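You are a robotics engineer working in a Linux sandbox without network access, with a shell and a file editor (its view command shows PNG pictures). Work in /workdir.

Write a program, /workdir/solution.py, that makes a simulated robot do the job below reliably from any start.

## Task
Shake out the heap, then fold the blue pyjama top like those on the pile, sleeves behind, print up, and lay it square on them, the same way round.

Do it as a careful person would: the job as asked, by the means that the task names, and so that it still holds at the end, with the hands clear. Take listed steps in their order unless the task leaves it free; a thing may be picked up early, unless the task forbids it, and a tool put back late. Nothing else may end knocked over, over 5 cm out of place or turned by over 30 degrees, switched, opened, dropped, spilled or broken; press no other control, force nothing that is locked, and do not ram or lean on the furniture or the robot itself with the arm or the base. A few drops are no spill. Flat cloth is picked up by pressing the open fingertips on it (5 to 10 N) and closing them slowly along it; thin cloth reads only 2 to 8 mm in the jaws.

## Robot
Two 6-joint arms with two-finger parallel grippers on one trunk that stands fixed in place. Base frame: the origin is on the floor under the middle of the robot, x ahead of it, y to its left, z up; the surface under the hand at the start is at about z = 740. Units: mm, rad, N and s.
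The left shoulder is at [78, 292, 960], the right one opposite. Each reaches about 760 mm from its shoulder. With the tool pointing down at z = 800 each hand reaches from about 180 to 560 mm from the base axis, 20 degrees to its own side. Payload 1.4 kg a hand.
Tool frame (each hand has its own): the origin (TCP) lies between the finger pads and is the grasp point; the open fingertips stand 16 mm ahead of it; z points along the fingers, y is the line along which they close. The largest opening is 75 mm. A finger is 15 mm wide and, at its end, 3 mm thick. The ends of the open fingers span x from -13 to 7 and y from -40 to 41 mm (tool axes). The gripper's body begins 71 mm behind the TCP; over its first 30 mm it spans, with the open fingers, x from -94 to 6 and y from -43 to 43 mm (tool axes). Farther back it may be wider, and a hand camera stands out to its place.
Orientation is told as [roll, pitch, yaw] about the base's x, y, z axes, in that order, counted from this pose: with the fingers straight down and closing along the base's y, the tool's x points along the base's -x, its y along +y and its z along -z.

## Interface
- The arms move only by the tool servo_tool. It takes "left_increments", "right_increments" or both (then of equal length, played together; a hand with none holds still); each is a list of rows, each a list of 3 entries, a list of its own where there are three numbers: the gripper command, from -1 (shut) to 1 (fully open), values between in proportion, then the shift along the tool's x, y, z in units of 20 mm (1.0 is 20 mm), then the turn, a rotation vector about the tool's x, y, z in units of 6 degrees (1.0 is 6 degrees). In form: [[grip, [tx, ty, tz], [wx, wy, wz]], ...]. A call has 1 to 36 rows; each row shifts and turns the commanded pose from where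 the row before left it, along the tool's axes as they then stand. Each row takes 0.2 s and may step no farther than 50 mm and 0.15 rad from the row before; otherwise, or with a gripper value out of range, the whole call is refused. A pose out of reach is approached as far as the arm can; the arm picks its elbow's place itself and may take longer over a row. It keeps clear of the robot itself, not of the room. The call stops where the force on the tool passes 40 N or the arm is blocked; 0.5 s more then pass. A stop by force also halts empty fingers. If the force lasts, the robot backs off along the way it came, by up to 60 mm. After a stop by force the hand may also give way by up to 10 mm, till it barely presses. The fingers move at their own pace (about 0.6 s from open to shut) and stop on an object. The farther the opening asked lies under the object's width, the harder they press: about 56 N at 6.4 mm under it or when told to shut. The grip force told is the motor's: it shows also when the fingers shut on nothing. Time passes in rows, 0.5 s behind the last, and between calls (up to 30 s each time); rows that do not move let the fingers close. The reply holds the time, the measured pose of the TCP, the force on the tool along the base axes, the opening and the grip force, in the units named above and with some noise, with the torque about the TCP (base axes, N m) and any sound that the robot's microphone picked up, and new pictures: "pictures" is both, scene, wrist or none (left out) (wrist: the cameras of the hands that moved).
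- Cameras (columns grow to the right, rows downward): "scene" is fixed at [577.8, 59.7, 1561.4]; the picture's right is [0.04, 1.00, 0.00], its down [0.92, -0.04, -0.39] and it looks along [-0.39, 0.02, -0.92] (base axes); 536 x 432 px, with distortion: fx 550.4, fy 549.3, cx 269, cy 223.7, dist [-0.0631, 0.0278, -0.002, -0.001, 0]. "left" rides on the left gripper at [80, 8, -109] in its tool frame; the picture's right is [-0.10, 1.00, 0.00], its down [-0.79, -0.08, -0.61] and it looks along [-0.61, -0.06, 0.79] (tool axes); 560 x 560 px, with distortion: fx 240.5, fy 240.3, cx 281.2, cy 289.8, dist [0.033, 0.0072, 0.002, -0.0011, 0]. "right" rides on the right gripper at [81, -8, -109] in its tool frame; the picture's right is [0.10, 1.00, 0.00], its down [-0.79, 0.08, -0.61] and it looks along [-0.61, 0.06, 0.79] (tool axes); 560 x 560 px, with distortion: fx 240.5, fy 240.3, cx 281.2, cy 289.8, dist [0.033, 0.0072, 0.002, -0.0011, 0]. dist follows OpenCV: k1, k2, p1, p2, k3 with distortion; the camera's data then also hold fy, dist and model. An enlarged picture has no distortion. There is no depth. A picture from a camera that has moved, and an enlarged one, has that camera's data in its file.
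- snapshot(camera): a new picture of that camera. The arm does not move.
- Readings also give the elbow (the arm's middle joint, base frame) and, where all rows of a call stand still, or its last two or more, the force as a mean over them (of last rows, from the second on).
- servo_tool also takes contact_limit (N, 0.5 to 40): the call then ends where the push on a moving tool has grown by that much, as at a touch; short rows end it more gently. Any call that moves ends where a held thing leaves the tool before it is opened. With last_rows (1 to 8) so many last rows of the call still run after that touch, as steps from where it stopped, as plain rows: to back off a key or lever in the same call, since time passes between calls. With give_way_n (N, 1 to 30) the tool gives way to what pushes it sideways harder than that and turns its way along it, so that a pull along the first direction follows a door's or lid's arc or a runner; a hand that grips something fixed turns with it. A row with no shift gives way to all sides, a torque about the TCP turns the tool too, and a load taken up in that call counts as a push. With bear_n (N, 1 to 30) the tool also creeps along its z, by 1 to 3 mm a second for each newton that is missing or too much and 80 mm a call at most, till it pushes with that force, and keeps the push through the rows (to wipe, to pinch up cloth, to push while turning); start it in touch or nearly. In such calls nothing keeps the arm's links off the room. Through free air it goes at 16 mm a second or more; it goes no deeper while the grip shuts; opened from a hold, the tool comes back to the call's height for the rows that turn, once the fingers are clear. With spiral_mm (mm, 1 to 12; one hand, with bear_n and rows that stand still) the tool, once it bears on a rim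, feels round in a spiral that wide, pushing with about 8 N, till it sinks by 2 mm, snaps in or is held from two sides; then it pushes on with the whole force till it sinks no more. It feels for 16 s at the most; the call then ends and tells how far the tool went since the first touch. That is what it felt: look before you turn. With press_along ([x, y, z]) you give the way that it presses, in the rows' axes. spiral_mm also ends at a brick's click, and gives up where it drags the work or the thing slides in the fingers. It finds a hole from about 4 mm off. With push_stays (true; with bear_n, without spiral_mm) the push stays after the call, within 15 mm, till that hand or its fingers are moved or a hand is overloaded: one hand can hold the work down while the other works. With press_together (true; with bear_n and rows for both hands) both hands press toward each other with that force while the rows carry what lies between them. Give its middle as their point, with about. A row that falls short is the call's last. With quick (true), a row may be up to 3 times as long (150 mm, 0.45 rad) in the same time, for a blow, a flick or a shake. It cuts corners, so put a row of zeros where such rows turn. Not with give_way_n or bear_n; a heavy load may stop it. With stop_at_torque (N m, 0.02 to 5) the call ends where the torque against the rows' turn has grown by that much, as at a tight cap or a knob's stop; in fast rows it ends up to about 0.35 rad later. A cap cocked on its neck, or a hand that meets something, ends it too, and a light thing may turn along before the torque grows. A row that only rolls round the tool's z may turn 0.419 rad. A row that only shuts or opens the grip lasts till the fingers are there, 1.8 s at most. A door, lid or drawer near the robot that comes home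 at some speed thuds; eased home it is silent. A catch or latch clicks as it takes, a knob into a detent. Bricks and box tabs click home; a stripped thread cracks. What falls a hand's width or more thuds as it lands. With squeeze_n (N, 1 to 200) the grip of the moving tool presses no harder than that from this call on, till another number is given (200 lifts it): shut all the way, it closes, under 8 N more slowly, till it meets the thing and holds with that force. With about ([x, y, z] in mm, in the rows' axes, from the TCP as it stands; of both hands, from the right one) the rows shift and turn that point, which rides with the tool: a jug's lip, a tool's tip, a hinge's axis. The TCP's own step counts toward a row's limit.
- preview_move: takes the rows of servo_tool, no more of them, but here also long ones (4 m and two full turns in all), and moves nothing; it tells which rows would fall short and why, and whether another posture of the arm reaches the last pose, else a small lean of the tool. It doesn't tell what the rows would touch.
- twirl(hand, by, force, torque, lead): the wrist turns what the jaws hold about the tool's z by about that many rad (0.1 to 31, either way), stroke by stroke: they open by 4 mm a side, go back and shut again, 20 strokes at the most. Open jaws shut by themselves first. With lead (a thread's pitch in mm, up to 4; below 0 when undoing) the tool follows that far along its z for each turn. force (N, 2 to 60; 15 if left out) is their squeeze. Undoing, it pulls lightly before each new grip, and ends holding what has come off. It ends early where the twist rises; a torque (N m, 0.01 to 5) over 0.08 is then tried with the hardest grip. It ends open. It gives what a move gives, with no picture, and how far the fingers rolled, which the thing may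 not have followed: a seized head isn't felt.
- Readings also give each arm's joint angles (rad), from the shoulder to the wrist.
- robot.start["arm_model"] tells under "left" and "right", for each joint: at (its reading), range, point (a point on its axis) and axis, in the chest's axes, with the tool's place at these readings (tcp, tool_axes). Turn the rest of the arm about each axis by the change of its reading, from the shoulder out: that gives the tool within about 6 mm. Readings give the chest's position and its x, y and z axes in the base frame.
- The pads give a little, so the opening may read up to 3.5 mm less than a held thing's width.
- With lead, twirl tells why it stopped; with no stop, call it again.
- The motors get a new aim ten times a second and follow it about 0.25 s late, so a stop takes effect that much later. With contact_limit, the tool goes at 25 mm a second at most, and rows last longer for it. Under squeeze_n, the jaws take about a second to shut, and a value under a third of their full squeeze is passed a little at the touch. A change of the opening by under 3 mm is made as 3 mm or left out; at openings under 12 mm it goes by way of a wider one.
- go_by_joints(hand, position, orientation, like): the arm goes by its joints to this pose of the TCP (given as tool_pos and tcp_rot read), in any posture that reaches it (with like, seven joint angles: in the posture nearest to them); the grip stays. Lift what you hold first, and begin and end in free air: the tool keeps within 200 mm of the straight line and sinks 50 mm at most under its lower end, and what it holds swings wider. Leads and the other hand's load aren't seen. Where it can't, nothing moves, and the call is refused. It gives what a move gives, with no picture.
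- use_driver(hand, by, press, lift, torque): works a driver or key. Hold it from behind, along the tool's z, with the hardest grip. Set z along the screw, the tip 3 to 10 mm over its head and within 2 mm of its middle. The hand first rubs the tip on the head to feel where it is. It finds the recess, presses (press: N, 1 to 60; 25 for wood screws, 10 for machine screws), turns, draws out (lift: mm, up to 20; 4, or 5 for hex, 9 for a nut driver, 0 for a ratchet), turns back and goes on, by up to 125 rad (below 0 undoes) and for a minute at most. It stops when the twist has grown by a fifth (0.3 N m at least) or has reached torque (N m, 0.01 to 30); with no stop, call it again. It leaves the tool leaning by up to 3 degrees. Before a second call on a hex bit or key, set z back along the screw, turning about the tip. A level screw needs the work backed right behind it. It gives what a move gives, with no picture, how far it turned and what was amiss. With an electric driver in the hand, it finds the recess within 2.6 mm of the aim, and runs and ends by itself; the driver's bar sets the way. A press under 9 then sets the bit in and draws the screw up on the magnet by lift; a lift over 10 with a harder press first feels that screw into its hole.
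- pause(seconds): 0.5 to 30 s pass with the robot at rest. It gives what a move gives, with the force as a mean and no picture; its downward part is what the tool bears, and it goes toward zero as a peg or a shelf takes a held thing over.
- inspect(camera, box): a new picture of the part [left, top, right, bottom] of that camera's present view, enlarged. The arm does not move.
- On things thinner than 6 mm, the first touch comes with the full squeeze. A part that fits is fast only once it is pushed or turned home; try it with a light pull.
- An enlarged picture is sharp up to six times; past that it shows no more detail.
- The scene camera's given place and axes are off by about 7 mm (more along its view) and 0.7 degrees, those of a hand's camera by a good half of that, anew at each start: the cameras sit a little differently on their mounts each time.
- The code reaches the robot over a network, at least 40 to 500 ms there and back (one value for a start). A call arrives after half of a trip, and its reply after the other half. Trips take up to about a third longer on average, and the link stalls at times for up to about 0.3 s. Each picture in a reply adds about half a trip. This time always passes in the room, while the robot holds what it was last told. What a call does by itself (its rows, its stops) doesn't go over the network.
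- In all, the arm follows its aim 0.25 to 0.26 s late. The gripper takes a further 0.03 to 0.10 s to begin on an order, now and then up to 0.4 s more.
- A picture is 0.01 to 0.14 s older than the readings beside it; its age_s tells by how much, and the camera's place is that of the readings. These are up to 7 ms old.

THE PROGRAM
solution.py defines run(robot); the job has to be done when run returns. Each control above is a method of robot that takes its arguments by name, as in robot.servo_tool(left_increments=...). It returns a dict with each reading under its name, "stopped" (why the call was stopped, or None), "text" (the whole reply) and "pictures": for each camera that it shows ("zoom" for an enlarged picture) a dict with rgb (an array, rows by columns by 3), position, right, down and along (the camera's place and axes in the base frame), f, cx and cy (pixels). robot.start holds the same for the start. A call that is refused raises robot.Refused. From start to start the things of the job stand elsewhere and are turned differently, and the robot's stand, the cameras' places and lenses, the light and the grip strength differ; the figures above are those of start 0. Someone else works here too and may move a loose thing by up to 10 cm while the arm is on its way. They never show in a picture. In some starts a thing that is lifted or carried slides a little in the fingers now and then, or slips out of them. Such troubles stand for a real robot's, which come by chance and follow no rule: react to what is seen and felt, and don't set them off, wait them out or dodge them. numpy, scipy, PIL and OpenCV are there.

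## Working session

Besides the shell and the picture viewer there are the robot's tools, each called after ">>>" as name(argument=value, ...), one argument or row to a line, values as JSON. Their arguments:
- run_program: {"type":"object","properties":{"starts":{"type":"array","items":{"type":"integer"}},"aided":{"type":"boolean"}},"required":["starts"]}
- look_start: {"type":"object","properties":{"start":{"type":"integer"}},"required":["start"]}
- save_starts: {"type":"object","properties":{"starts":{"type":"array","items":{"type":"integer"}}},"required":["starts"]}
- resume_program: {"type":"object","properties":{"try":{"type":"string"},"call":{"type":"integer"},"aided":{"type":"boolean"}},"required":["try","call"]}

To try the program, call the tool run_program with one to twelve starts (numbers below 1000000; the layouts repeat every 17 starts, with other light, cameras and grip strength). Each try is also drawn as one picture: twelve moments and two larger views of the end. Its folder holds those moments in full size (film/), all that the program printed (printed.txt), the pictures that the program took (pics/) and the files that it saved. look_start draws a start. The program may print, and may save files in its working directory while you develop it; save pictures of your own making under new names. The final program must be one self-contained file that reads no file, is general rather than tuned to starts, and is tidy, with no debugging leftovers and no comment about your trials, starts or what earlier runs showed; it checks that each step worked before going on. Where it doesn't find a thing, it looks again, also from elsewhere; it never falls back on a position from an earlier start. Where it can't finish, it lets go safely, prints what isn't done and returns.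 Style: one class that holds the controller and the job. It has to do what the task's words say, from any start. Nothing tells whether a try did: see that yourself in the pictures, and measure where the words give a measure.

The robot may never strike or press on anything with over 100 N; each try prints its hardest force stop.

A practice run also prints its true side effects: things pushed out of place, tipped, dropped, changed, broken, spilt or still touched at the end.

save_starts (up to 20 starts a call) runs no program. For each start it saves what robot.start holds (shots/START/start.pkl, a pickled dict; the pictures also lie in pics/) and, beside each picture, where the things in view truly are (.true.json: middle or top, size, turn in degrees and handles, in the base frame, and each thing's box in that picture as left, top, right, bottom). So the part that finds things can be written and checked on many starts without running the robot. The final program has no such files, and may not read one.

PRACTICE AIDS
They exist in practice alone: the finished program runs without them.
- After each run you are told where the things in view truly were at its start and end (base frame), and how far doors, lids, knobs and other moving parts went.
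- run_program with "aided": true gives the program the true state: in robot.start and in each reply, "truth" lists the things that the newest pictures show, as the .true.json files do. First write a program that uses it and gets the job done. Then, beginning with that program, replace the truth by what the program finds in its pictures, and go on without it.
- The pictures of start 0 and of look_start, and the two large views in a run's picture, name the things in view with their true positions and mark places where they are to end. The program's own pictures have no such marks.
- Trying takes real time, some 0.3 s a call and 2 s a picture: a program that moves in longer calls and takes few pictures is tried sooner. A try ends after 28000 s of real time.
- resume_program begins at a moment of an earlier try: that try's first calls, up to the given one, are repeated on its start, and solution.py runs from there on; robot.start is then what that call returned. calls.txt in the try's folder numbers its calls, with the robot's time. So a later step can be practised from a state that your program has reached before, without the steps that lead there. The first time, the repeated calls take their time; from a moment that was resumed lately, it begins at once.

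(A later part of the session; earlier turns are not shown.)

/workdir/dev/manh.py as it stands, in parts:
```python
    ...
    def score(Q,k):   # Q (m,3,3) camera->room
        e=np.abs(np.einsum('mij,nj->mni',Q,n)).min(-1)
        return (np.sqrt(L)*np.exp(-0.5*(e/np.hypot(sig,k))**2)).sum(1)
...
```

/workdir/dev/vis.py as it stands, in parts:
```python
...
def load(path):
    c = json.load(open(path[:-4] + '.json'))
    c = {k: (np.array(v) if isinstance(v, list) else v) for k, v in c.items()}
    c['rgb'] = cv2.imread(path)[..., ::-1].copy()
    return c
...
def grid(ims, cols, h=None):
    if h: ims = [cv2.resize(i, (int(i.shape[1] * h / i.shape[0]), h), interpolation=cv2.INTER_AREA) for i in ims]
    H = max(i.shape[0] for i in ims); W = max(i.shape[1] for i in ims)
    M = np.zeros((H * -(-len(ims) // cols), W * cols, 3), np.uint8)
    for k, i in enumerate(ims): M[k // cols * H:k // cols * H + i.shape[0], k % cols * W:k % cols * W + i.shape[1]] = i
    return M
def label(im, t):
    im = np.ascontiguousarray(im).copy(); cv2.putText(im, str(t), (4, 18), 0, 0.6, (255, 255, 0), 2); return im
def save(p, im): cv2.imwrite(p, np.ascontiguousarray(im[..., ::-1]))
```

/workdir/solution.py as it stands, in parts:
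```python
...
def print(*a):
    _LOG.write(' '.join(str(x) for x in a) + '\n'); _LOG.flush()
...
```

```bash
cd /workdir; cat > dev/a_geom.py <<'EOF'
"""Shakes out a crumpled pyjama top, folds it and lays it on the pile of folded ones.

Units are mm, degrees and N, in the robot's base frame. A pose is (position, rotation matrix) of a
hand's TCP. On the garment, s runs from the collar to the hem and t across it from its middle.
"""
import cv2
import numpy as np
from scipy import ndimage
from scipy.optimize import least_squares
from scipy.spatial.transform import Rotation

HANDS = ("left", "right")
TABLE_Z = 740.0
UP = np.array([0.0, 0.0, 1.0])
FINGERS_DOWN = np.diag([-1.0, 1.0, -1.0])
FINGERTIPS = np.array([-3.0, 0.0, 16.0])
WRIST_TO_TCP = np.array([44.0, 0.0, 166.3])
ARM_BASE = {"left": np.array([60.0, 300.0, 960.0]), "right": np.array([60.0, -300.0, 960.0])}
SHOULDER, UPPER_ARM, FOREARM, FOREARM_BEND, WRIST = 20.0, 264.0, 252.24, 0.24018, 73.9
JOINT_MIN = np.array([-2.58, -1.535, 0.6, -1.535, 0.035, -2.059])
JOINT_MAX = np.array([2.58, 2.059, 3.054, 1.535, 3.106, 2.059])


def turn(axis, degrees):
    """Rotation matrix about the x (0), y (1) or z (2) axis."""
    c, s = np.cos(np.radians(degrees)), np.sin(np.radians(degrees))
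    i, j = (axis + 1) % 3, (axis + 2) % 3
    matrix = np.eye(3)
    matrix[i, i], matrix[i, j], matrix[j, i], matrix[j, j] = c, -s, s, c
    return matrix


def from_rotvec(vector):
    return Rotation.from_rotvec(vector).as_matrix()


def to_rotvec(matrix):
    return Rotation.from_matrix(matrix).as_rotvec()


def unit(degrees):
    return np.array([np.cos(np.radians(degrees)), np.sin(np.radians(degrees))])


def bearing(vector):
    return float(np.degrees(np.arctan2(vector[1], vector[0])))


def wrap(degrees, period=360.0):
    return (degrees + period / 2) % period - period / 2


def at_height(xy, z):
    return np.array([xy[0], xy[1], z], float)


def attitude(heading, tilt, spin=0.0):
    """Fingers that lean by tilt toward the heading; at no spin they close across the heading."""
    return turn(2, heading) @ turn(1, -tilt) @ turn(2, spin) @ FINGERS_DOWN


def joints_for(hand, pose):
    """Joint angles (rad) that give a pose, or None if the arm is too short."""
    position, rotation = pose[:2]
    wrist = position - rotation @ WRIST_TO_TCP - ARM_BASE[hand]
    pan = np.arctan2(wrist[1], wrist[0])
    into_plane = turn(2, -np.degrees(pan))
    fingers, wrist = into_plane @ rotation[:, 2], into_plane @ wrist
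    side, pitch = np.arcsin(np.clip(fingers[1], -1, 1)), np.arctan2(fingers[0], -fingers[2])
    u, v = wrist[0] - SHOULDER - WRIST * np.sin(pitch), wrist[2] + WRIST * np.cos(pitch)
    span = np.hypot(u, v)
    cosine = (UPPER_ARM ** 2 + span ** 2 - FOREARM ** 2) / (2 * UPPER_ARM * span)
    if abs(cosine) > 1:
        return None
    upper = np.arctan2(v, u) + np.arccos(cosine)
    fore = np.arctan2(v - UPPER_ARM * np.sin(upper), u - UPPER_ARM * np.cos(upper)) - FOREARM_BEND
    roll = (turn(1, -np.degrees(pitch)) @ turn(0, np.degrees(side))).T @ into_plane @ rotation @ FINGERS_DOWN
    return np.array([pan, np.pi / 2 - upper, upper - fore, np.pi / 2 + fore - pitch, np.pi / 2 + side,
                     np.arctan2(roll[1, 0], roll[0, 0])])


def pose_for(hand, joints):
    upper = np.pi / 2 - joints[1]
    fore = upper - joints[2] + FOREARM_BEND
    pitch = np.pi - joints[1] - joints[2] - joints[3]
    wrist = np.array([SHOULDER + UPPER_ARM * np.cos(upper) + FOREARM * np.cos(fore) + WRIST * np.sin(pitch), 0.0,
                      UPPER_ARM * np.sin(upper) + FOREARM * np.sin(fore) - WRIST * np.cos(pitch)])
    pan = turn(2, np.degrees(joints[0]))
    rotation = (pan @ turn(1, -np.degrees(pitch)) @ turn(0, np.degrees(joints[4]) - 90)
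                @ turn(2, np.degrees(joints[5])) @ FINGERS_DOWN)
    return ARM_BASE[hand] + pan @ wrist + rotation @ WRIST_TO_TCP, rotation


def radial_pose(hand, radius, azimuth, z, tilt, spin=0.0):
    return at_height(ARM_BASE[hand][:2] + radius * unit(azimuth), z), attitude(azimuth, tilt, spin)


class Unfinished(Exception):
    """The job cannot go on; the message tells why."""


EOF
cat > dev/b_arm.py <<'EOF'
class TopFolder:
    """The controller of both arms and their cameras, and the folding job."""

    def __init__(self, robot):
        self.robot = robot
        self.reply = robot.start
        self.wrist_error = {hand: np.zeros(6) for hand in HANDS}
        self.mount_error = {hand: np.zeros(3) for hand in HANDS}
        self.opening = {hand: float(self.reply[hand + "_finger_gap"]) for hand in HANDS}
        self.sent = {hand: self.read_pose(hand) for hand in HANDS}
        self.room_yaw = None
        self.table = None

    # ------------------------------------------------------------------ arms

    def read_pose(self, hand):
        rotation = Rotation.from_euler("xyz", self.reply[hand + "_tcp_rot"]).as_matrix() @ FINGERS_DOWN
        return np.array(self.reply[hand + "_tool_pos"], float), rotation

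    def shifted(self, hand, pose, sign):
        """Turns a pose as read into the true one (sign 1), or a true one into its reading (sign -1)."""
        joints = joints_for(hand, pose)
        if joints is None:
            return pose[:2]
        return pose_for(hand, joints + sign * self.wrist_error[hand])

    def pose(self, hand):
        return self.shifted(hand, self.read_pose(hand), 1)

    def aim(self, hand):
        return self.shifted(hand, self.sent[hand], 1)

    def slack(self, hand, pose):
        """How far (rad) the tightest joint is from its end at a pose; negative if it is out of reach."""
        joints = joints_for(hand, pose)
        if joints is None:
            return -1.0
        joints = joints - self.wrist_error[hand]
        return float(min((joints - JOINT_MIN).min(), (JOINT_MAX - joints).min()))

    def play(self, paths, **options):
        """Plays lists of (position, rotation, opening), one entry a row; tells whether all of it was done."""
        count = len(next(iter(paths.values())))
        if count > 36:
            return (self.play({hand: path[:count // 2] for hand, path in paths.items()}, **options)
                    and self.play({hand: path[count // 2:] for hand, path in paths.items()}, **options))
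        ends, rows = {}, {}
        for hand, path in paths.items():
            position, rotation = self.sent[hand]
            rows[hand + "_increments"] = steps = []
            for entry in path:
                next_position, next_rotation = self.shifted(hand, entry, -1)
                steps.append([float(np.clip(entry[2] / 37.5 - 1, -1, 1)),
                              (rotation.T @ (next_position - position) / 20).tolist(),
                              (to_rotvec(rotation.T @ next_rotation) / np.radians(6)).tolist()])
                position, rotation = next_position, next_rotation
            ends[hand] = position, rotation
        self.reply = self.robot.servo_tool(**rows, **options)
        done = not self.reply["stopped"] and "out of reach" not in self.reply["text"]
        for hand, path in paths.items():
            self.sent[hand] = ends[hand] if done else self.read_pose(hand)
            self.opening[hand] = path[-1][2]
        return done

    def between(self, hand, start, end, count, by_joints):
        shares = np.arange(1, count + 1) / count
        if by_joints:
            first, last = joints_for(hand, start), joints_for(hand, end)
            if first is not None and last is not None:
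                return [pose_for(hand, first + (last - first) * share) for share in shares]
        twist = to_rotvec(start[1].T @ end[1])
        return [(start[0] + (end[0] - start[0]) * share, start[1] @ from_rotvec(twist * share)) for share in shares]

    def rows_through(self, ways, step, by_joints=False, max_turn=0.135):
        """Cuts equally long lists of poses into rows that the hands can play together."""
        paths = {hand: [] for hand in ways}
        here = {hand: self.aim(hand) for hand in ways}
        for index in range(len(next(iter(ways.values())))):
            count = 1
            while True:
                legs = {hand: self.between(hand, here[hand], ways[hand][index], count, by_joints) for hand in ways}
                need = max(max(np.linalg.norm(b[0] - a[0]) / step, np.linalg.norm(to_rotvec(a[1].T @ b[1])) / max_turn)
                           for hand, leg in legs.items() for a, b in zip([here[hand]] + leg, leg))
                if need <= 1:
                    break
                count = max(count + 1, int(count * need))
            for hand, leg in legs.items():
                paths[hand] += [pose + (self.opening[hand],) for pose in leg]
                here[hand] = leg[-1]
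        return paths

    def move(self, ways, step=45.0, by_joints=False, settle=0, **options):
        """Moves hands through poses ({hand: pose or list of poses}), then rests for some rows."""
        ways = {hand: way if isinstance(way, list) else [way] for hand, way in ways.items()}
        paths = self.rows_through(ways, step, by_joints, 0.4 if options.get("quick") else 0.135)
        return self.play({hand: path + path[-1:] * settle for hand, path in paths.items()}, **options)

    def jaws(self, hands, opening):
        return self.play({hand: [self.aim(hand) + (opening,)] for hand in hands})

    def holds(self, hand):
        return self.reply[hand + "_finger_gap"] > 0.7

EOF
cat > dev/c_eye.py <<'EOF'
    # --------------------------------------------------------------- cameras

    def view_of(self, camera, picture):
        """A picture with its lens and, for a hand's camera, the joints and the camera's seat on the tool."""
        left, _, right = np.linalg.svd(np.array([picture["right"], picture["down"], picture["along"]], float).T)
        view = dict(camera=camera, rgb=picture["rgb"], position=np.array(picture["position"], float),
                    rotation=left @ right, dist=np.array(picture.get("dist", np.zeros(5)), float),
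                    lens=np.array([[picture["f"], 0, picture["cx"]],
                                   [0, picture.get("fy", picture["f"]), picture["cy"]], [0, 0, 1]], float))
        if camera in HANDS:
            position, rotation = self.read_pose(camera)
            view["joints"] = joints_for(camera, (position, rotation))
            view["seat"] = rotation.T @ (view["position"] - position), rotation.T @ view["rotation"]
        view["lines"] = self.find_lines(view)
        return view

    @staticmethod
    def rays(view, pixels):
        """Unit rays through pixels, in the camera's axes."""
        flat = cv2.undistortPoints(np.asarray(pixels, float).reshape(-1, 1, 2), view["lens"], view["dist"])
        rays = np.c_[flat.reshape(-1, 2), np.ones(len(flat))]
        return rays / np.linalg.norm(rays, axis=1)[:, None]

    @staticmethod
    def project(view, points):
        """Pixels at which points appear; far outside the picture for points that the lens doesn't cover."""
        local = (points - view["position"]) @ view["rotation"]
        depth = np.maximum(local[..., 2], 1e-3)
        x, y = local[..., 0] / depth, local[..., 1] / depth
        covered = x * x + y * y < 3.5
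        x, y = np.where(covered, x, 2.0), np.where(covered, y, 2.0)
        k1, k2, p1, p2, k3 = view["dist"]
        r2 = x * x + y * y
        gain = 1 + r2 * (k1 + r2 * (k2 + r2 * k3))
        u = view["lens"][0, 0] * (x * gain + 2 * p1 * x * y + p2 * (r2 + 2 * x * x)) + view["lens"][0, 2]
        v = view["lens"][1, 1] * (y * gain + p1 * (r2 + 2 * y * y) + 2 * p2 * x * y) + view["lens"][1, 2]
        return np.where(covered, u, -99).astype(np.float32), np.where(covered, v, -99).astype(np.float32)

    def find_lines(self, view):
        """Straight edges of the room: the rays to their two ends and their lengths in pixels."""
        rgb = cv2.GaussianBlur(view["rgb"].astype(np.float32), (0, 0), 0.8)
        grey = rgb.mean(axis=2)
        white = np.percentile(grey, 99)
        stretched = np.clip((grey / white - 0.25) * 340, 0, 255).astype(np.uint8)
        found = cv2.createLineSegmentDetector(0, 0.8, 0.6, 0.6).detect(stretched)[0]
        ends = np.zeros((0, 2, 2)) if found is None else found.reshape(-1, 2, 2)
        other = (rgb.max(axis=2) < 0.3 * white) | (rgb[..., 2] > 1.3 * rgb[..., 0])
        other = cv2.dilate(other.astype(np.uint8), np.ones((9, 9)))
        along = ends[:, :1] + (ends[:, 1:] - ends[:, :1]) * np.linspace(0, 1, 7)[:, None]
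        on_other = ndimage.map_coordinates(other, [along[..., 1], along[..., 0]], order=0, mode="nearest")
        length = np.linalg.norm(ends[:, 0] - ends[:, 1], axis=1)
        keep = (length > 18) & (on_other.mean(axis=1) < 0.5)
        if not keep.any():
            return np.zeros((0, 3)), np.zeros((0, 3)), np.zeros(0)
        return self.rays(view, ends[keep, 0]), self.rays(view, ends[keep, 1]), length[keep]

    @staticmethod
    def line_planes(view):
        """Normals of the planes through the camera and each line, and how far (rad) each may be off."""
        first, second, length = view["lines"]
        normals = np.cross(first, second)
        return normals / np.linalg.norm(normals, axis=1)[:, None], 0.002 + 0.35 / length

    def line_score(self, view, rotations, blur):
        """How well the lines run along the room's axes under each camera-to-room rotation."""
        normals, error = self.line_planes(view)
        off = np.abs(np.einsum("mij,nj->mni", rotations, normals)).min(axis=2)
        return (np.sqrt(view["lines"][2]) * np.exp(-0.5 * (off / np.hypot(error, blur)) ** 2)).sum(axis=1)

    def align(self, view, guess, leeway, blurs):
        """Refines a camera-to-room rotation on the lines; gives it with its information matrix."""
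        normals, error = self.line_planes(view)
        rotation = guess
        for blur in blurs:
            turned = normals @ rotation.T
            axis = np.abs(turned).argmin(axis=1)
            off, spread = turned[np.arange(len(turned)), axis], np.hypot(error, blur)
            weight = 1 / spread ** 2 / (1 + (off / spread / 2) ** 2) ** 2
            slope = np.cross(turned, np.eye(3)[axis])
            information = slope.T @ (slope * weight[:, None]) + np.eye(3) / leeway ** 2
            pull = slope.T @ (weight * off) + to_rotvec(rotation @ guess.T) / leeway ** 2
            rotation = from_rotvec(-np.linalg.solve(information, pull)) @ rotation
        return rotation, information

    def camera_pose(self, view, wrist_error, mount_error):
        position, rotation = pose_for(view["camera"], view["joints"] + wrist_error)
        return position + rotation @ view["seat"][0], rotation @ from_rotvec(mount_error) @ view["seat"][1]

    def calibrate(self, views):
        """Finds the room's yaw and the offsets of the wrist joints from the room's straight lines."""
        views = [view for view in views if view["camera"] in HANDS and len(view["lines"][2]) > 10]
        span = np.radians(np.arange(-7.5, 7.6, 1.5))
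        leans = from_rotvec(np.stack(np.meshgrid(span, span, [0.0]), -1).reshape(-1, 3))
        yaws = np.arange(-45, 45, 1.5)
        tries = np.array([turn(2, -yaw) for yaw in yaws])[:, None] @ leans
        scores = [self.line_score(view, tries.reshape(-1, 3, 3) @ view["rotation"], 0.012).reshape(len(yaws), -1)
                  for view in views]
        yaw = yaws[np.argmax(ndimage.gaussian_filter1d(sum(score.max(axis=1) for score in scores), 1, mode="wrap"))]
        tries = (np.array([turn(2, -yaw - step) for step in np.arange(-6, 6.1, 1.5)])[:, None] @ leans).reshape(-1, 3, 3)
        measured = []
        for view in views:
            guesses = tries @ view["rotation"]
            best = np.argsort(-self.line_score(view, guesses, 0.012))[:6]
            fits = [self.align(view, guess, 0.07, (0.02, 0.012, 0.008, 0.004, 0.002, 0, 0)) for guess in guesses[best]]
            rotation, information = max(fits, key=lambda fit: self.line_score(view, fit[0][None], 0.002)[0])
            spread = np.linalg.inv(information) + np.eye(3) * np.radians(0.25) ** 2
            measured.append((view, rotation, np.linalg.cholesky(np.linalg.inv(spread)).T))

        def unpack(values, hand):
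            own = values[1 + 6 * HANDS.index(hand):][:6]
            return np.r_[0, 0, 0, own[:3]], own[3:]

        def misfit(values):
            parts = [values[1:] / np.radians([3, 3, 3, 0.4, 0.4, 0.4] * 2)]
            for view, rotation, weight in measured:
                modelled = turn(2, -values[0]) @ self.camera_pose(view, *unpack(values, view["camera"]))[1]
                off = weight @ to_rotvec(rotation @ modelled.T)
                parts.append(off / (1 + off @ off / 9) ** 0.4)
            return np.concatenate(parts)

        fit = least_squares(misfit, np.r_[yaw, np.zeros(12)], x_scale=np.r_[1, np.full(12, 0.02)])
        self.room_yaw = fit.x[0]
        for hand in HANDS:
            self.wrist_error[hand], self.mount_error[hand] = unpack(fit.x, hand)
        self.fit_left = fit.fun[12:].reshape(-1, 3)

    def locate(self, view):
        """Gives a view its true place and axes."""
        to_room = turn(2, -self.room_yaw)
        if view["camera"] in HANDS:
            hand = view["camera"]
            _, rotation = self.camera_pose(view, self.wrist_error[hand], self.mount_error[hand])
            refined = to_room.T @ self.align(view, to_room @ rotation, 0.007, (0.015, 0.008, 0.004, 0.002, 0))[0]
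            sag = to_rotvec(refined @ rotation.T)[:2] @ unit(np.degrees(view["joints"][0]) + 90)
            wrist_error = self.wrist_error[hand] + [0, 0, 0, sag, 0, 0]
            view["position"] = self.camera_pose(view, wrist_error, self.mount_error[hand])[0]
            view["rotation"] = refined
        return view

    def picture(self, camera, box=None):
        if box is None:
            self.reply = self.robot.snapshot(camera=camera)
        else:
            self.reply = self.robot.inspect(camera=camera, box=list(box))
        return self.view_of(camera, next(iter(self.reply["pictures"].values())))

EOF
cat > dev/z_dev.py <<'EOF'

import os, time, pickle
np.set_printoptions(precision=1, suppress=True, linewidth=200)
KNOWN = ['t', 'chest position', 'chest axes', 'stops so far'] + [h + '_' + k for h in HANDS for k in ('tool_pos', 'tcp_rot', 'ft_force', 'moment', 'finger_gap', 'gripper_force', 'joint angles', 'elbow', 'mean force')]
class Dev(TopFolder):
    def __init__(s, robot):
        s.logf = open('log.txt', 'w'); s.t0 = time.time(); s.nd = 0
        s.N = int(os.getcwd().split('start')[-1].split('_')[0])
        super().__init__(robot)
    def log(s, *a):
        s.logf.write(' '.join(str(x) for x in a) + '\n'); s.logf.flush()
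    def play(s, paths, **kw):
        ok = super().play(paths, **kw); L = s.reply
        if len(next(iter(paths.values()))) <= 36:
            s.log('t %.1f real %d' % (L['t'], time.time() - s.t0), [l for l in L['text'].split('\n') if l.split(':')[0] not in KNOWN and 'joints allow' not in l] or '',
              *['| %s %s e%s F%s g%s' % (h[0], np.round(p[-1][0]).astype(int), np.round(s.pose(h)[0] - p[-1][0]).astype(int), np.round(L[h+'_ft_force']).astype(int), L[h+'_finger_gap']) for h, p in paths.items()])
        return ok
    def dump(s, name, views, **extra):
        s.nd += 1
        pickle.dump(dict(state={k: v for k, v in s.__dict__.items() if k not in ('robot', 'logf', 'reply')}, views=views, truth=s.reply.get('truth'), **extra), open('%02d_%s.pkl' % (s.nd, name), 'wb'))
EOF
cat > dev/exp_survey.py <<'EOF'
def run(robot):
    s = Dev(robot)
    views = [s.view_of(c, p) for c, p in robot.start['pictures'].items()]; truths = [robot.start.get('truth')]
    for l, r in [((220, -25, 1110, 32), (220, 25, 1110, 32)), ((330, -5, 1040, 5, 30), (330, -10, 1040, 8, -30)), ((380, -35, 1070, 15, -30), (320, -55, 1060, 15, 30)), ((330, -60, 1040, 15), (320, -100, 1060, 15))]:
        s.move(dict(left=radial_pose('left', *l), right=radial_pose('right', *r)), by_joints=True, settle=1, pictures='both')
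        views += [s.view_of(c, p) for c, p in s.reply['pictures'].items()]; truths.append(s.reply.get('truth'))
    s.dump('survey', views, truths=truths)
EOF
cat > dev/mk.sh <<'EOF'
#!/bin/bash
cd /workdir; cat dev/[a-y]_*.py dev/z_dev.py dev/$1.py > solution.py; python3 -m pyflakes solution.py 2>/dev/null; python3 -c "import ast;ast.parse(open('solution.py').read())"
EOF
chmod +x dev/mk.sh; dev/mk.sh exp_survey; python3 - <<'EOF'
exec(open('/workdir/solution.py').read())
for l, r in [((220, -25, 1110, 32), (220, 25, 1110, 32)), ((330, -5, 1040, 5, 30), (330, -10, 1040, 8, -30)), ((380, -35, 1070, 15, -30), (320, -55, 1060, 15, 30)), ((330, -60, 1040, 15), (320, -100, 1060, 15))]:
    for h,a in zip(HANDS,(l,r)):
        p=radial_pose(h,*a); q=joints_for(h,p); print(h,p[0],np.degrees(q),min((q-JOINT_MIN).min(),(JOINT_MAX-q).min()).round(2), np.abs(pose_for(h,q)[1]-p[1]).max())
EOF
```

```text
left [ 259.4  207.  1110. ] [-25.  -23.1  94.7  76.4  90.    0. ] 0.2 1.1102230246251565e-16
right [ 259.4 -207.  1110. ] [ 25.  -23.1  94.7  76.4  90.   -0. ] 0.2 1.1102230246251565e-16
left [ 388.7  271.2 1040. ] [-1.4 19.1 67.8 88.1 89.7 26.5] -0.0 2.498001805406602e-16
right [ 385.  -357.3 1040. ] [-13.7  15.9  71.9  84.2  90.5 -26.4] 0.07 3.0531133177191805e-16
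left [ 371.3   82.  1070. ] [-38.4  24.4  53.1  87.5  90.9 -26.7] 0.01 3.3306690738754696e-16
right [ 243.5 -562.1 1060. ] [-51.    7.9  77.3  79.9  89.   26.1] 0.14 2.220446049250313e-16
left [ 225.    14.2 1040. ] [-60.   10.1  79.1  75.8  90.    0. ] 0.21 3.885780586188048e-16
right [   4.4 -615.1 1060. ] [-100.     9.2   75.4   80.4   90.    -0. ] 0.13 2.7755575615628914e-16
```

```bash
cd /workdir; sed -i 's/(330, -5, 1040, 5, 30), (330, -10, 1040, 8, -30)), ((380, -35, 1070, 15, -30)/(330, -5, 1030, 12, 30), (330, -10, 1030, 12, -30)), ((380, -35, 1060, 23, -30)/' dev/exp_survey.py; dev/mk.sh exp_survey
```

```text
(no output)
```

>>> run_program(
  starts=[0,1,2,3,4,5,6,7,8],
  aided=true,
)

```text
start 0: the program ran to its end; ended at 14 s after 4 calls; force stops 0; side effects: none; picture: runs/010_start0/film.png
truly, at the start (base frame, mm): blue pyjama top middle [461.0, 95.0, 771.0], its own corners (two of the hem, then the upper outer ends) [[383.0, 87.0, 741.0], [456.0, 97.0, 742.0], [514.0, -6.0, 741.0], [406.0, 169.0, 741.0]], the middle of its top edge [546.0, 72.0, 745.0], 20% lying open
truly, at the end (base frame, mm): blue pyjama top middle [461.0, 95.0, 771.0], its own corners (two of the hem, then the upper outer ends) [[383.0, 87.0, 741.0], [456.0, 97.0, 742.0], [514.0, -6.0, 741.0], [406.0, 169.0, 741.0]], the middle of its top edge [546.0, 72.0, 745.0], 20% lying open

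start 1: the program ran to its end; ended at 14 s after 4 calls; force stops 0; side effects: none; picture: runs/010_start1/film.png
truly, at the start (base frame, mm): blue pyjama top middle [393.0, -330.0, 771.0], its own corners (two of the hem, then the upper outer ends) [[326.0, -289.0, 741.0], [390.0, -325.0, 742.0], [373.0, -442.0, 741.0], [395.0, -238.0, 741.0]], the middle of its top edge [446.0, -401.0, 745.0], 21% lying open
truly, at the end (base frame, mm): blue pyjama top middle [393.0, -330.0, 771.0], its own corners (two of the hem, then the upper outer ends) [[326.0, -289.0, 741.0], [390.0, -325.0, 742.0], [373.0, -442.0, 741.0], [395.0, -238.0, 741.0]], the middle of its top edge [446.0, -401.0, 745.0], 21% lying open; folded orange pyjama top middle [-82.0, -829.0, 771.0], turned -107.0 degrees; folded green pyjama top middle [-86.0, -827.0, 750.0], turned -109.0 degrees

start 2: the program ran to its end; ended at 14 s after 4 calls; force stops 0; side effects: none; picture: runs/010_start2/film.png
truly, at the start (base frame, mm): blue pyjama top middle [428.0, 15.0, 771.0], its own corners (two of the hem, then the upper outer ends) [[379.0, 75.0, 741.0], [427.0, 20.0, 742.0], [373.0, -85.0, 741.0], [461.0, 102.0, 741.0]], the middle of its top edge [456.0, -69.0, 745.0], 21% lying open
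truly, at the end (base frame, mm): blue pyjama top middle [428.0, 15.0, 771.0], its own corners (two of the hem, then the upper outer ends) [[379.0, 75.0, 741.0], [427.0, 20.0, 742.0], [373.0, -85.0, 741.0], [461.0, 102.0, 741.0]], the middle of its top edge [456.0, -69.0, 745.0], 21% lying open; folded orange pyjama top middle [49.0, -592.0, 771.0], turned -162.0 degrees; folded green pyjama top middle [54.0, -584.0, 750.0], turned -165.0 degrees

start 3: the program ran to its end; ended at 15 s after 4 calls; force stops 0; side effects: none; picture: runs/010_start3/film.png
truly, at the start (base frame, mm): blue pyjama top middle [360.0, 139.0, 771.0], its own corners (two of the hem, then the upper outer ends) [[291.0, 101.0, 741.0], [354.0, 139.0, 742.0], [447.0, 66.0, 741.0], [280.0, 186.0, 741.0]], the middle of its top edge [447.0, 151.0, 745.0], 21% lying open
truly, at the end (base frame, mm): blue pyjama top middle [360.0, 139.0, 771.0], its own corners (two of the hem, then the upper outer ends) [[291.0, 101.0, 741.0], [354.0, 139.0, 742.0], [447.0, 66.0, 741.0], [280.0, 186.0, 741.0]], the middle of its top edge [447.0, 151.0, 745.0], 21% lying open

start 4: the program ran to its end; ended at 13 s after 4 calls; force stops 0; side effects: none; picture: runs/010_start4/film.png
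truly, at the start (base frame, mm): blue pyjama top middle [475.0, 56.0, 771.0], its own corners (two of the hem, then the upper outer ends) [[398.0, 42.0, 741.0], [470.0, 58.0, 742.0], [536.0, -40.0, 741.0], [414.0, 126.0, 741.0]], the middle of its top edge [562.0, 40.0, 745.0], 21% lying open
truly, at the end (base frame, mm): blue pyjama top middle [475.0, 56.0, 771.0], its own corners (two of the hem, then the upper outer ends) [[398.0, 42.0, 741.0], [470.0, 58.0, 742.0], [536.0, -40.0, 741.0], [414.0, 126.0, 741.0]], the middle of its top edge [562.0, 40.0, 745.0], 21% lying open

start 5: the program ran to its end; ended at 15 s after 4 calls; force stops 0; side effects: none; picture: runs/010_start5/film.png
truly, at the start (base frame, mm): blue pyjama top middle [436.0, 78.0, 771.0], its own corners (two of the hem, then the upper outer ends) [[358.0, 70.0, 741.0], [431.0, 80.0, 742.0], [488.0, -23.0, 741.0], [381.0, 153.0, 741.0]], the middle of its top edge [521.0, 55.0, 745.0], 20% lying open
truly, at the end (base frame, mm): blue pyjama top middle [436.0, 78.0, 771.0], its own corners (two of the hem, then the upper outer ends) [[358.0, 70.0, 741.0], [431.0, 80.0, 742.0], [488.0, -23.0, 741.0], [381.0, 153.0, 741.0]], the middle of its top edge [521.0, 55.0, 745.0], 20% lying open

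start 6: the program ran to its end; ended at 13 s after 4 calls; force stops 0; side effects: none; picture: runs/010_start6/film.png
truly, at the start (base frame, mm): blue pyjama top middle [521.0, 175.0, 771.0], its own corners (two of the hem, then the upper outer ends) [[443.0, 182.0, 741.0], [516.0, 178.0, 742.0], [553.0, 66.0, 741.0], [481.0, 259.0, 741.0]], the middle of its top edge [600.0, 136.0, 745.0], 21% lying open
truly, at the end (base frame, mm): blue pyjama top middle [521.0, 175.0, 771.0], its own corners (two of the hem, then the upper outer ends) [[443.0, 182.0, 741.0], [516.0, 178.0, 742.0], [553.0, 66.0, 741.0], [481.0, 259.0, 741.0]], the middle of its top edge [600.0, 136.0, 745.0], 21% lying open

start 7: the program ran to its end; ended at 16 s after 4 calls; force stops 0; side effects: none; picture: runs/010_start7/film.png
truly, at the start (base frame, mm): blue pyjama top middle [496.0, 72.0, 771.0], its own corners (two of the hem, then the upper outer ends) [[459.0, 140.0, 741.0], [496.0, 77.0, 742.0], [422.0, -15.0, 741.0], [544.0, 151.0, 741.0]], the middle of its top edge [507.0, -16.0, 745.0], 20% lying open
truly, at the end (base frame, mm): blue pyjama top middle [496.0, 72.0, 771.0], its own corners (two of the hem, then the upper outer ends) [[459.0, 140.0, 741.0], [496.0, 77.0, 742.0], [422.0, -15.0, 741.0], [544.0, 151.0, 741.0]], the middle of its top edge [507.0, -16.0, 745.0], 20% lying open; folded orange pyjama top middle [52.0, -578.0, 771.0], turned -103.0 degrees; folded green pyjama top middle [47.0, -576.0, 750.0], turned -106.0 degrees

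start 8: the program ran to its end; ended at 13 s after 4 calls; force stops 0; side effects: none; picture: runs/010_start8/film.png
truly, at the start (base frame, mm): blue pyjama top middle [493.0, 34.0, 771.0], its own corners (two of the hem, then the upper outer ends) [[421.0, 4.0, 741.0], [488.0, 35.0, 742.0], [572.0, -48.0, 741.0], [419.0, 90.0, 741.0]], the middle of its top edge [582.0, 36.0, 745.0], 21% lying open
truly, at the end (base frame, mm): blue pyjama top middle [493.0, 34.0, 771.0], its own corners (two of the hem, then the upper outer ends) [[421.0, 4.0, 741.0], [488.0, 35.0, 742.0], [572.0, -48.0, 741.0], [419.0, 90.0, 741.0]], the middle of its top edge [582.0, 36.0, 745.0], 21% lying open
```

>>> run_program(
  starts=[9,10,11,12,13,14,15,16],
  aided=true,
)

```text
start 9: the program ran to its end; ended at 13 s after 4 calls; force stops 0; side effects: none; picture: runs/011_start9/film.png
truly, at the start (base frame, mm): blue pyjama top middle [443.0, 264.0, 771.0], its own corners (two of the hem, then the upper outer ends) [[382.0, 216.0, 741.0], [437.0, 263.0, 742.0], [541.0, 207.0, 741.0], [357.0, 298.0, 741.0]], the middle of its top edge [528.0, 290.0, 745.0], 20% lying open
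truly, at the end (base frame, mm): blue pyjama top middle [443.0, 264.0, 771.0], its own corners (two of the hem, then the upper outer ends) [[382.0, 216.0, 741.0], [437.0, 263.0, 742.0], [541.0, 207.0, 741.0], [357.0, 298.0, 741.0]], the middle of its top edge [528.0, 290.0, 745.0], 20% lying open

start 10: the program ran to its end; ended at 13 s after 4 calls; force stops 0; side effects: none; picture: runs/011_start10/film.png
truly, at the start (base frame, mm): blue pyjama top middle [433.0, 95.0, 771.0], its own corners (two of the hem, then the upper outer ends) [[355.0, 85.0, 741.0], [427.0, 97.0, 742.0], [487.0, -5.0, 741.0], [376.0, 168.0, 741.0]], the middle of its top edge [519.0, 74.0, 745.0], 20% lying open
truly, at the end (base frame, mm): blue pyjama top middle [433.0, 95.0, 771.0], its own corners (two of the hem, then the upper outer ends) [[355.0, 85.0, 741.0], [427.0, 97.0, 742.0], [487.0, -5.0, 741.0], [376.0, 168.0, 741.0]], the middle of its top edge [519.0, 74.0, 745.0], 20% lying open

start 11: the program ran to its end; ended at 13 s after 4 calls; force stops 0; side effects: none; picture: runs/011_start11/film.png
truly, at the start (base frame, mm): blue pyjama top middle [452.0, 57.0, 771.0], its own corners (two of the hem, then the upper outer ends) [[374.0, 61.0, 741.0], [447.0, 60.0, 742.0], [489.0, -50.0, 741.0], [409.0, 140.0, 741.0]], the middle of its top edge [533.0, 22.0, 745.0], 21% lying open
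truly, at the end (base frame, mm): blue pyjama top middle [452.0, 57.0, 771.0], its own corners (two of the hem, then the upper outer ends) [[374.0, 61.0, 741.0], [447.0, 60.0, 742.0], [489.0, -50.0, 741.0], [409.0, 140.0, 741.0]], the middle of its top edge [533.0, 22.0, 745.0], 21% lying open

start 12: the program ran to its end; ended at 13 s after 4 calls; force stops 0; side effects: none; picture: runs/011_start12/film.png
truly, at the start (base frame, mm): blue pyjama top middle [547.0, 114.0, 771.0], its own corners (two of the hem, then the upper outer ends) [[469.0, 103.0, 741.0], [541.0, 116.0, 742.0], [603.0, 16.0, 741.0], [488.0, 186.0, 741.0]], the middle of its top edge [633.0, 95.0, 745.0], 20% lying open
truly, at the end (base frame, mm): blue pyjama top middle [547.0, 114.0, 771.0], its own corners (two of the hem, then the upper outer ends) [[469.0, 103.0, 741.0], [541.0, 116.0, 742.0], [603.0, 16.0, 741.0], [488.0, 186.0, 741.0]], the middle of its top edge [633.0, 95.0, 745.0], 20% lying open

start 13: the program ran to its end; ended at 13 s after 4 calls; force stops 0; side effects: none; picture: runs/011_start13/film.png
truly, at the start (base frame, mm): blue pyjama top middle [455.0, 94.0, 771.0], its own corners (two of the hem, then the upper outer ends) [[377.0, 92.0, 741.0], [450.0, 96.0, 742.0], [499.0, -11.0, 741.0], [407.0, 173.0, 741.0]], the middle of its top edge [538.0, 63.0, 745.0], 21% lying open
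truly, at the end (base frame, mm): blue pyjama top middle [455.0, 94.0, 771.0], its own corners (two of the hem, then the upper outer ends) [[377.0, 92.0, 741.0], [450.0, 96.0, 742.0], [499.0, -11.0, 741.0], [407.0, 173.0, 741.0]], the middle of its top edge [538.0, 63.0, 745.0], 21% lying open

start 14: the program ran to its end; ended at 12 s after 4 calls; force stops 0; side effects: none; picture: runs/011_start14/film.png
truly, at the start (base frame, mm): blue pyjama top middle [373.0, 100.0, 771.0], its own corners (two of the hem, then the upper outer ends) [[295.0, 90.0, 741.0], [367.0, 102.0, 742.0], [428.0, 1.0, 741.0], [315.0, 173.0, 741.0]], the middle of its top edge [459.0, 79.0, 745.0], 20% lying open
truly, at the end (base frame, mm): blue pyjama top middle [373.0, 100.0, 771.0], its own corners (two of the hem, then the upper outer ends) [[295.0, 90.0, 741.0], [367.0, 102.0, 742.0], [428.0, 1.0, 741.0], [315.0, 173.0, 741.0]], the middle of its top edge [459.0, 79.0, 745.0], 20% lying open

start 15: the program ran to its end; ended at 14 s after 4 calls; force stops 0; side effects: none; picture: runs/011_start15/film.png
truly, at the start (base frame, mm): blue pyjama top middle [399.0, 142.0, 771.0], its own corners (two of the hem, then the upper outer ends) [[324.0, 163.0, 741.0], [395.0, 146.0, 742.0], [411.0, 29.0, 741.0], [375.0, 232.0, 741.0]], the middle of its top edge [470.0, 90.0, 745.0], 20% lying open
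truly, at the end (base frame, mm): blue pyjama top middle [399.0, 142.0, 771.0], its own corners (two of the hem, then the upper outer ends) [[324.0, 163.0, 741.0], [395.0, 146.0, 742.0], [411.0, 29.0, 741.0], [375.0, 232.0, 741.0]], the middle of its top edge [470.0, 90.0, 745.0], 20% lying open

start 16: the program ran to its end; ended at 13 s after 4 calls; force stops 0; side effects: none; picture: runs/011_start16/film.png
truly, at the start (base frame, mm): blue pyjama top middle [383.0, -106.0, 771.0], its own corners (two of the hem, then the upper outer ends) [[341.0, -41.0, 741.0], [383.0, -101.0, 742.0], [317.0, -198.0, 741.0], [425.0, -24.0, 741.0]], the middle of its top edge [401.0, -193.0, 745.0], 20% lying open
truly, at the end (base frame, mm): blue pyjama top middle [383.0, -106.0, 771.0], its own corners (two of the hem, then the upper outer ends) [[341.0, -41.0, 741.0], [383.0, -101.0, 742.0], [317.0, -198.0, 741.0], [425.0, -24.0, 741.0]], the middle of its top edge [401.0, -193.0, 745.0], 20% lying open; folded orange pyjama top middle [3.0, -598.0, 771.0], turned -129.0 degrees; folded green pyjama top middle [8.0, -594.0, 750.0], turned -131.0 degrees
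```

```bash
cd /workdir; ls runs | tail -18 | tr '\n' ' '; cat runs/010_start1/log.txt
```

```text
009_start8 010_start0 010_start1 010_start2 010_start3 010_start4 010_start5 010_start6 010_start7 010_start8 011_start10 011_start11 011_start12 011_start13 011_start14 011_start15 011_start16 011_start9 t 2.8 real 4  | l [ 259  207 1110] e[-2 -4  1] F[ 1 -1  3] g75.0 | r [ 259 -207 1110] e[ 2  2 -4] F[0 1 0] g75.0
t 6.1 real 9  | l [ 389  271 1030] e[-4  0  0] F[-2  0 -1] g75.0 | r [ 385 -357 1030] e[-2 -3  1] F[-4  1 -3] g75.0
t 10.0 real 13  | l [ 371   82 1060] e[-3  1 -1] F[-2  3 -3] g75.0 | r [ 244 -562 1060] e[ 3  1 -6] F[-1  1 -2] g75.0
t 13.5 real 17  | l [ 225   14 1040] e[ 3 -3 -1] F[ 0  1 -1] g75.0 | r [   4 -615 1060] e[-1  1  0] F[ 1  3 -4] g75.0
```

```bash
cd /workdir; cat > dev/off.py <<'EOF'
import sys, glob, pickle, time, os; sys.path.insert(0,'/workdir/dev')
from vis import grid, label, save
src=''.join(open(f).read() for f in sorted(glob.glob('/workdir/dev/[a-y]_*.py'))); exec(compile(src,'core','exec'))
np.set_printoptions(precision=1, suppress=True, linewidth=200)
def revive(path):
    d=pickle.load(open(glob.glob(path)[0],'rb')); s=TopFolder.__new__(TopFolder); s.__dict__.update(d['state']); return s,d
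def plane(box,res,z):
    X,Y=np.meshgrid(np.arange(box[1],box[0],-res),np.arange(box[3],box[2],-res),indexing='ij'); return np.stack([X,Y,np.full(X.shape,z)],-1).astype(float)
def mosaic(s,views,box,res,z=740):
    P=plane(box,res,z); acc=np.zeros(P.shape); W=np.zeros(P.shape[:2])
    for v in views:
        u,w=s.project(v,P); im=cv2.remap(v['rgb'],u,w,cv2.INTER_LINEAR).astype(float)
        ok=cv2.erode(((v['rgb'].max(-1)>62)|(v['rgb'][...,2]>1.4*v['rgb'][...,0].astype(float)+3)).astype(np.uint8),np.ones((5,5)))
        ok=cv2.remap(ok,u,w,cv2.INTER_NEAREST)*1e9/np.linalg.norm(P-v['position'],axis=-1)**3
        acc+=im*ok[...,None]; W+=ok
    return (acc/np.maximum(W,1e-6)[...,None]).astype(np.uint8)
EOF
cat > tmp/t1.py <<'EOF'
exec(open('/workdir/dev/off.py').read())
ims=[]
for k in range(17):
    s,d=revive(f'runs/01[01]_start{k}/01_survey.pkl'); t=time.process_time(); V=d['views']
    s.calibrate(V); t1=time.process_time()-t
    for v in V: s.locate(v)
    pile=[(t['centre'][:2],t.get('yaw_deg',t.get('turn_deg'))) for T in d['truths'] for t in T if 'orange' in t['name']][:1]
    print(k,'%.1fs yaw %.2f'%(t1,s.room_yaw),*[np.degrees(np.r_[s.wrist_error[h][3:],s.mount_error[h]]) for h in HANDS],np.linalg.norm(s.fit_left,axis=1),pile)
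    pickle.dump(dict(d,state=s.__dict__),open(f'tmp/sv{k}.pkl','wb'))
    im=mosaic(s,[v for v in V if v['camera']!='scene'],(-400,1100,-1300,600),5)
    for h in HANDS:
        c=(int((600-ARM_BASE[h][1])/5),int((1100-60)/5)); cv2.circle(im,c,4,(255,0,0),-1); cv2.circle(im,c,130,(255,0,0),1)
    ims.append(label(im,k))
save('tmp/a.png',grid(ims,5))
print([t for T in d['truths'] for t in T if 'orange' in t['name']][0])
EOF
OMP_NUM_THREADS=1 python3 tmp/t1.py
```

```text
0 2.3s yaw 0.44 [-0.9  1.7 -0.5  0.3  0.3  0. ] [ 2.7  0.3 -1.  -0.1 -0.4  0. ] [1.3 0.6 1.7 1.1 1.  1.3 1.4 1.3 2.6 2.6] [([519.0, -519.0], None)]
1 2.3s yaw 46.01 [-2.2  2.7  4.   0.1 -0.2 -0.1] [ 0.8 -0.4 -1.5 -0.1 -0.1  0. ] [1.9 0.5 1.2 0.8 1.  1.  2.7 1.2 2.6 1.7] [([-82.0, -829.0], None)]
2 2.0s yaw -44.82 [ 1.6 -1.4 -0.   0.2  0.4  0. ] [ 1.4 -0.1 -2.  -0.2 -0.3  0. ] [2.5 1.1 2.9 1.2 1.2 1.1 1.1 0.9 2.5 2. ] [([49.0, -592.0], None)]
3 2.2s yaw -0.73 [ 0.7  2.5 -1.8  0.1 -0.   0. ] [-1.3 -1.2  3.3 -0.5 -0.6 -0.1] [1.8 0.9 3.  1.  1.2 0.4 1.6 1.3 3.  2.9] [([375.0, -511.0], None)]
4 2.8s yaw -0.35 [-2.2 -0.6  1.1  0.2 -0.3 -0. ] [-2.9 -1.3 -0.7 -0.4 -0.4  0. ] [1.8 0.2 0.9 1.4 2.9 0.7 0.8 1.3 2.5 2.3] [([423.0, -600.0], None)]
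5 1.7s yaw 0.23 [ 2.8  2.5 -0.6  0.1  0.1  0. ] [-1.9  2.1  1.9 -0.1 -0.3 -0. ] [0.7 1.9 1.8 1.4 2.1 2.  0.9 0.5 2.8 1.7] [([341.0, -684.0], None)]
6 2.2s yaw -0.33 [-1.4 -0.1  0.4 -0.1  0.2 -0. ] [-1.2  1.3 -2.4 -0.1 -0.6  0. ] [2.4 0.8 2.5 0.3 1.  0.6 1.7 0.4 2.5 2.4] [([440.0, -460.0], None)]
7 1.8s yaw -43.89 [-4.7  3.7 -0.3 -0.2 -0.1  0. ] [-1.2  1.  -0.8 -0.2 -0.5  0. ] [2.9 3.7 2.5 5.1 0.8 2.8 1.  1.4 2.4 4.7] [([52.0, -578.0], None)]
8 1.9s yaw -0.37 [ 3.2 -0.9  0.6  0.4  0.1 -0. ] [ 2.3 -0.7  0.9 -0.3 -0.5 -0. ] [2.1 1.1 1.2 1.2 1.  1.  1.7 1.4 2.7 2.7] [([491.0, -574.0], None)]
9 2.3s yaw 43.82 [ 0.9  0.9 -1.1 -0.2  0.1  0. ] [ 3.2 -0.   2.8 -0.1 -0.5 -0. ] [1.9 1.  3.3 1.5 0.9 1.  1.  0.8 3.  1.4] []
10 2.5s yaw 0.57 [-3.7  0.7 -0.9 -0.2 -0.   0. ] [-2.3  1.7 -0.6 -0.2 -0.6  0. ] [1.2 1.  0.4 0.9 1.1 0.6 1.  0.2 1.5 1.8] [([543.0, -655.0], None)]
11 2.1s yaw -0.68 [ 2.1 -1.6  2.4  0.1 -0.1 -0. ] [-2.4 -2.8 -0.  -0.4 -0.1  0. ] [0.7 0.6 1.9 1.1 2.1 1.3 0.6 1.5 2.5 2. ] [([456.0, -610.0], None)]
12 3.1s yaw -0.18 [ 3.2 -0.2 -0.   0.3  0.   0. ] [-0.7 -0.7  0.3 -0.4 -0.1 -0. ] [1.7 1.5 1.  0.6 0.8 1.5 0.7 2.3 1.7 1.7] [([498.0, -571.0], None)]
13 2.4s yaw 0.22 [-3.5  1.7  0.1 -0.1 -0.  -0. ] [-2.3  0.  -1.1 -0.2 -0.5  0. ] [0.9 1.  1.3 1.2 0.6 0.5 1.4 0.5 2.3 2.3] [([501.0, -613.0], None)]
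14 3.4s yaw -0.55 [ 1.9 -0.3 -0.1  0.4  0.1  0. ] [ 0.9 -0.8  1.9 -0.2 -0.4 -0. ] [2.7 2.6 2.3 0.6 1.8 2.6 1.7 1.6 2.9 2.1] [([480.0, -676.0], None)]
15 2.5s yaw -0.34 [-1.4  2.   4.6  0.1  0.  -0.1] [ 4.8 -1.6  3.  -0.1 -0.4 -0.1] [1.3 0.9 1.9 0.7 2.1 1.3 1.4 0.4 3.  1.8] [([409.0, -653.0], None)]
16 4.0s yaw -44.61 [-1.1  0.6 -2.1 -0.1  0.2  0. ] [ 0.3 -2.5 -0.   0.  -0.1  0. ] [1.3 1.1 1.2 1.5 2.3 1.4 3.  0.4 3.4 1.4] [([3.0, -598.0], None)]
{'name': 'folded orange pyjama top', 'centre': [3.0, -598.0, 771.0], 'size': [189.0, 229.0, 21.0], 'yaw': -129.0, 'tilt': 0, 'foot_top_z': [761.0, 782.0]}
```

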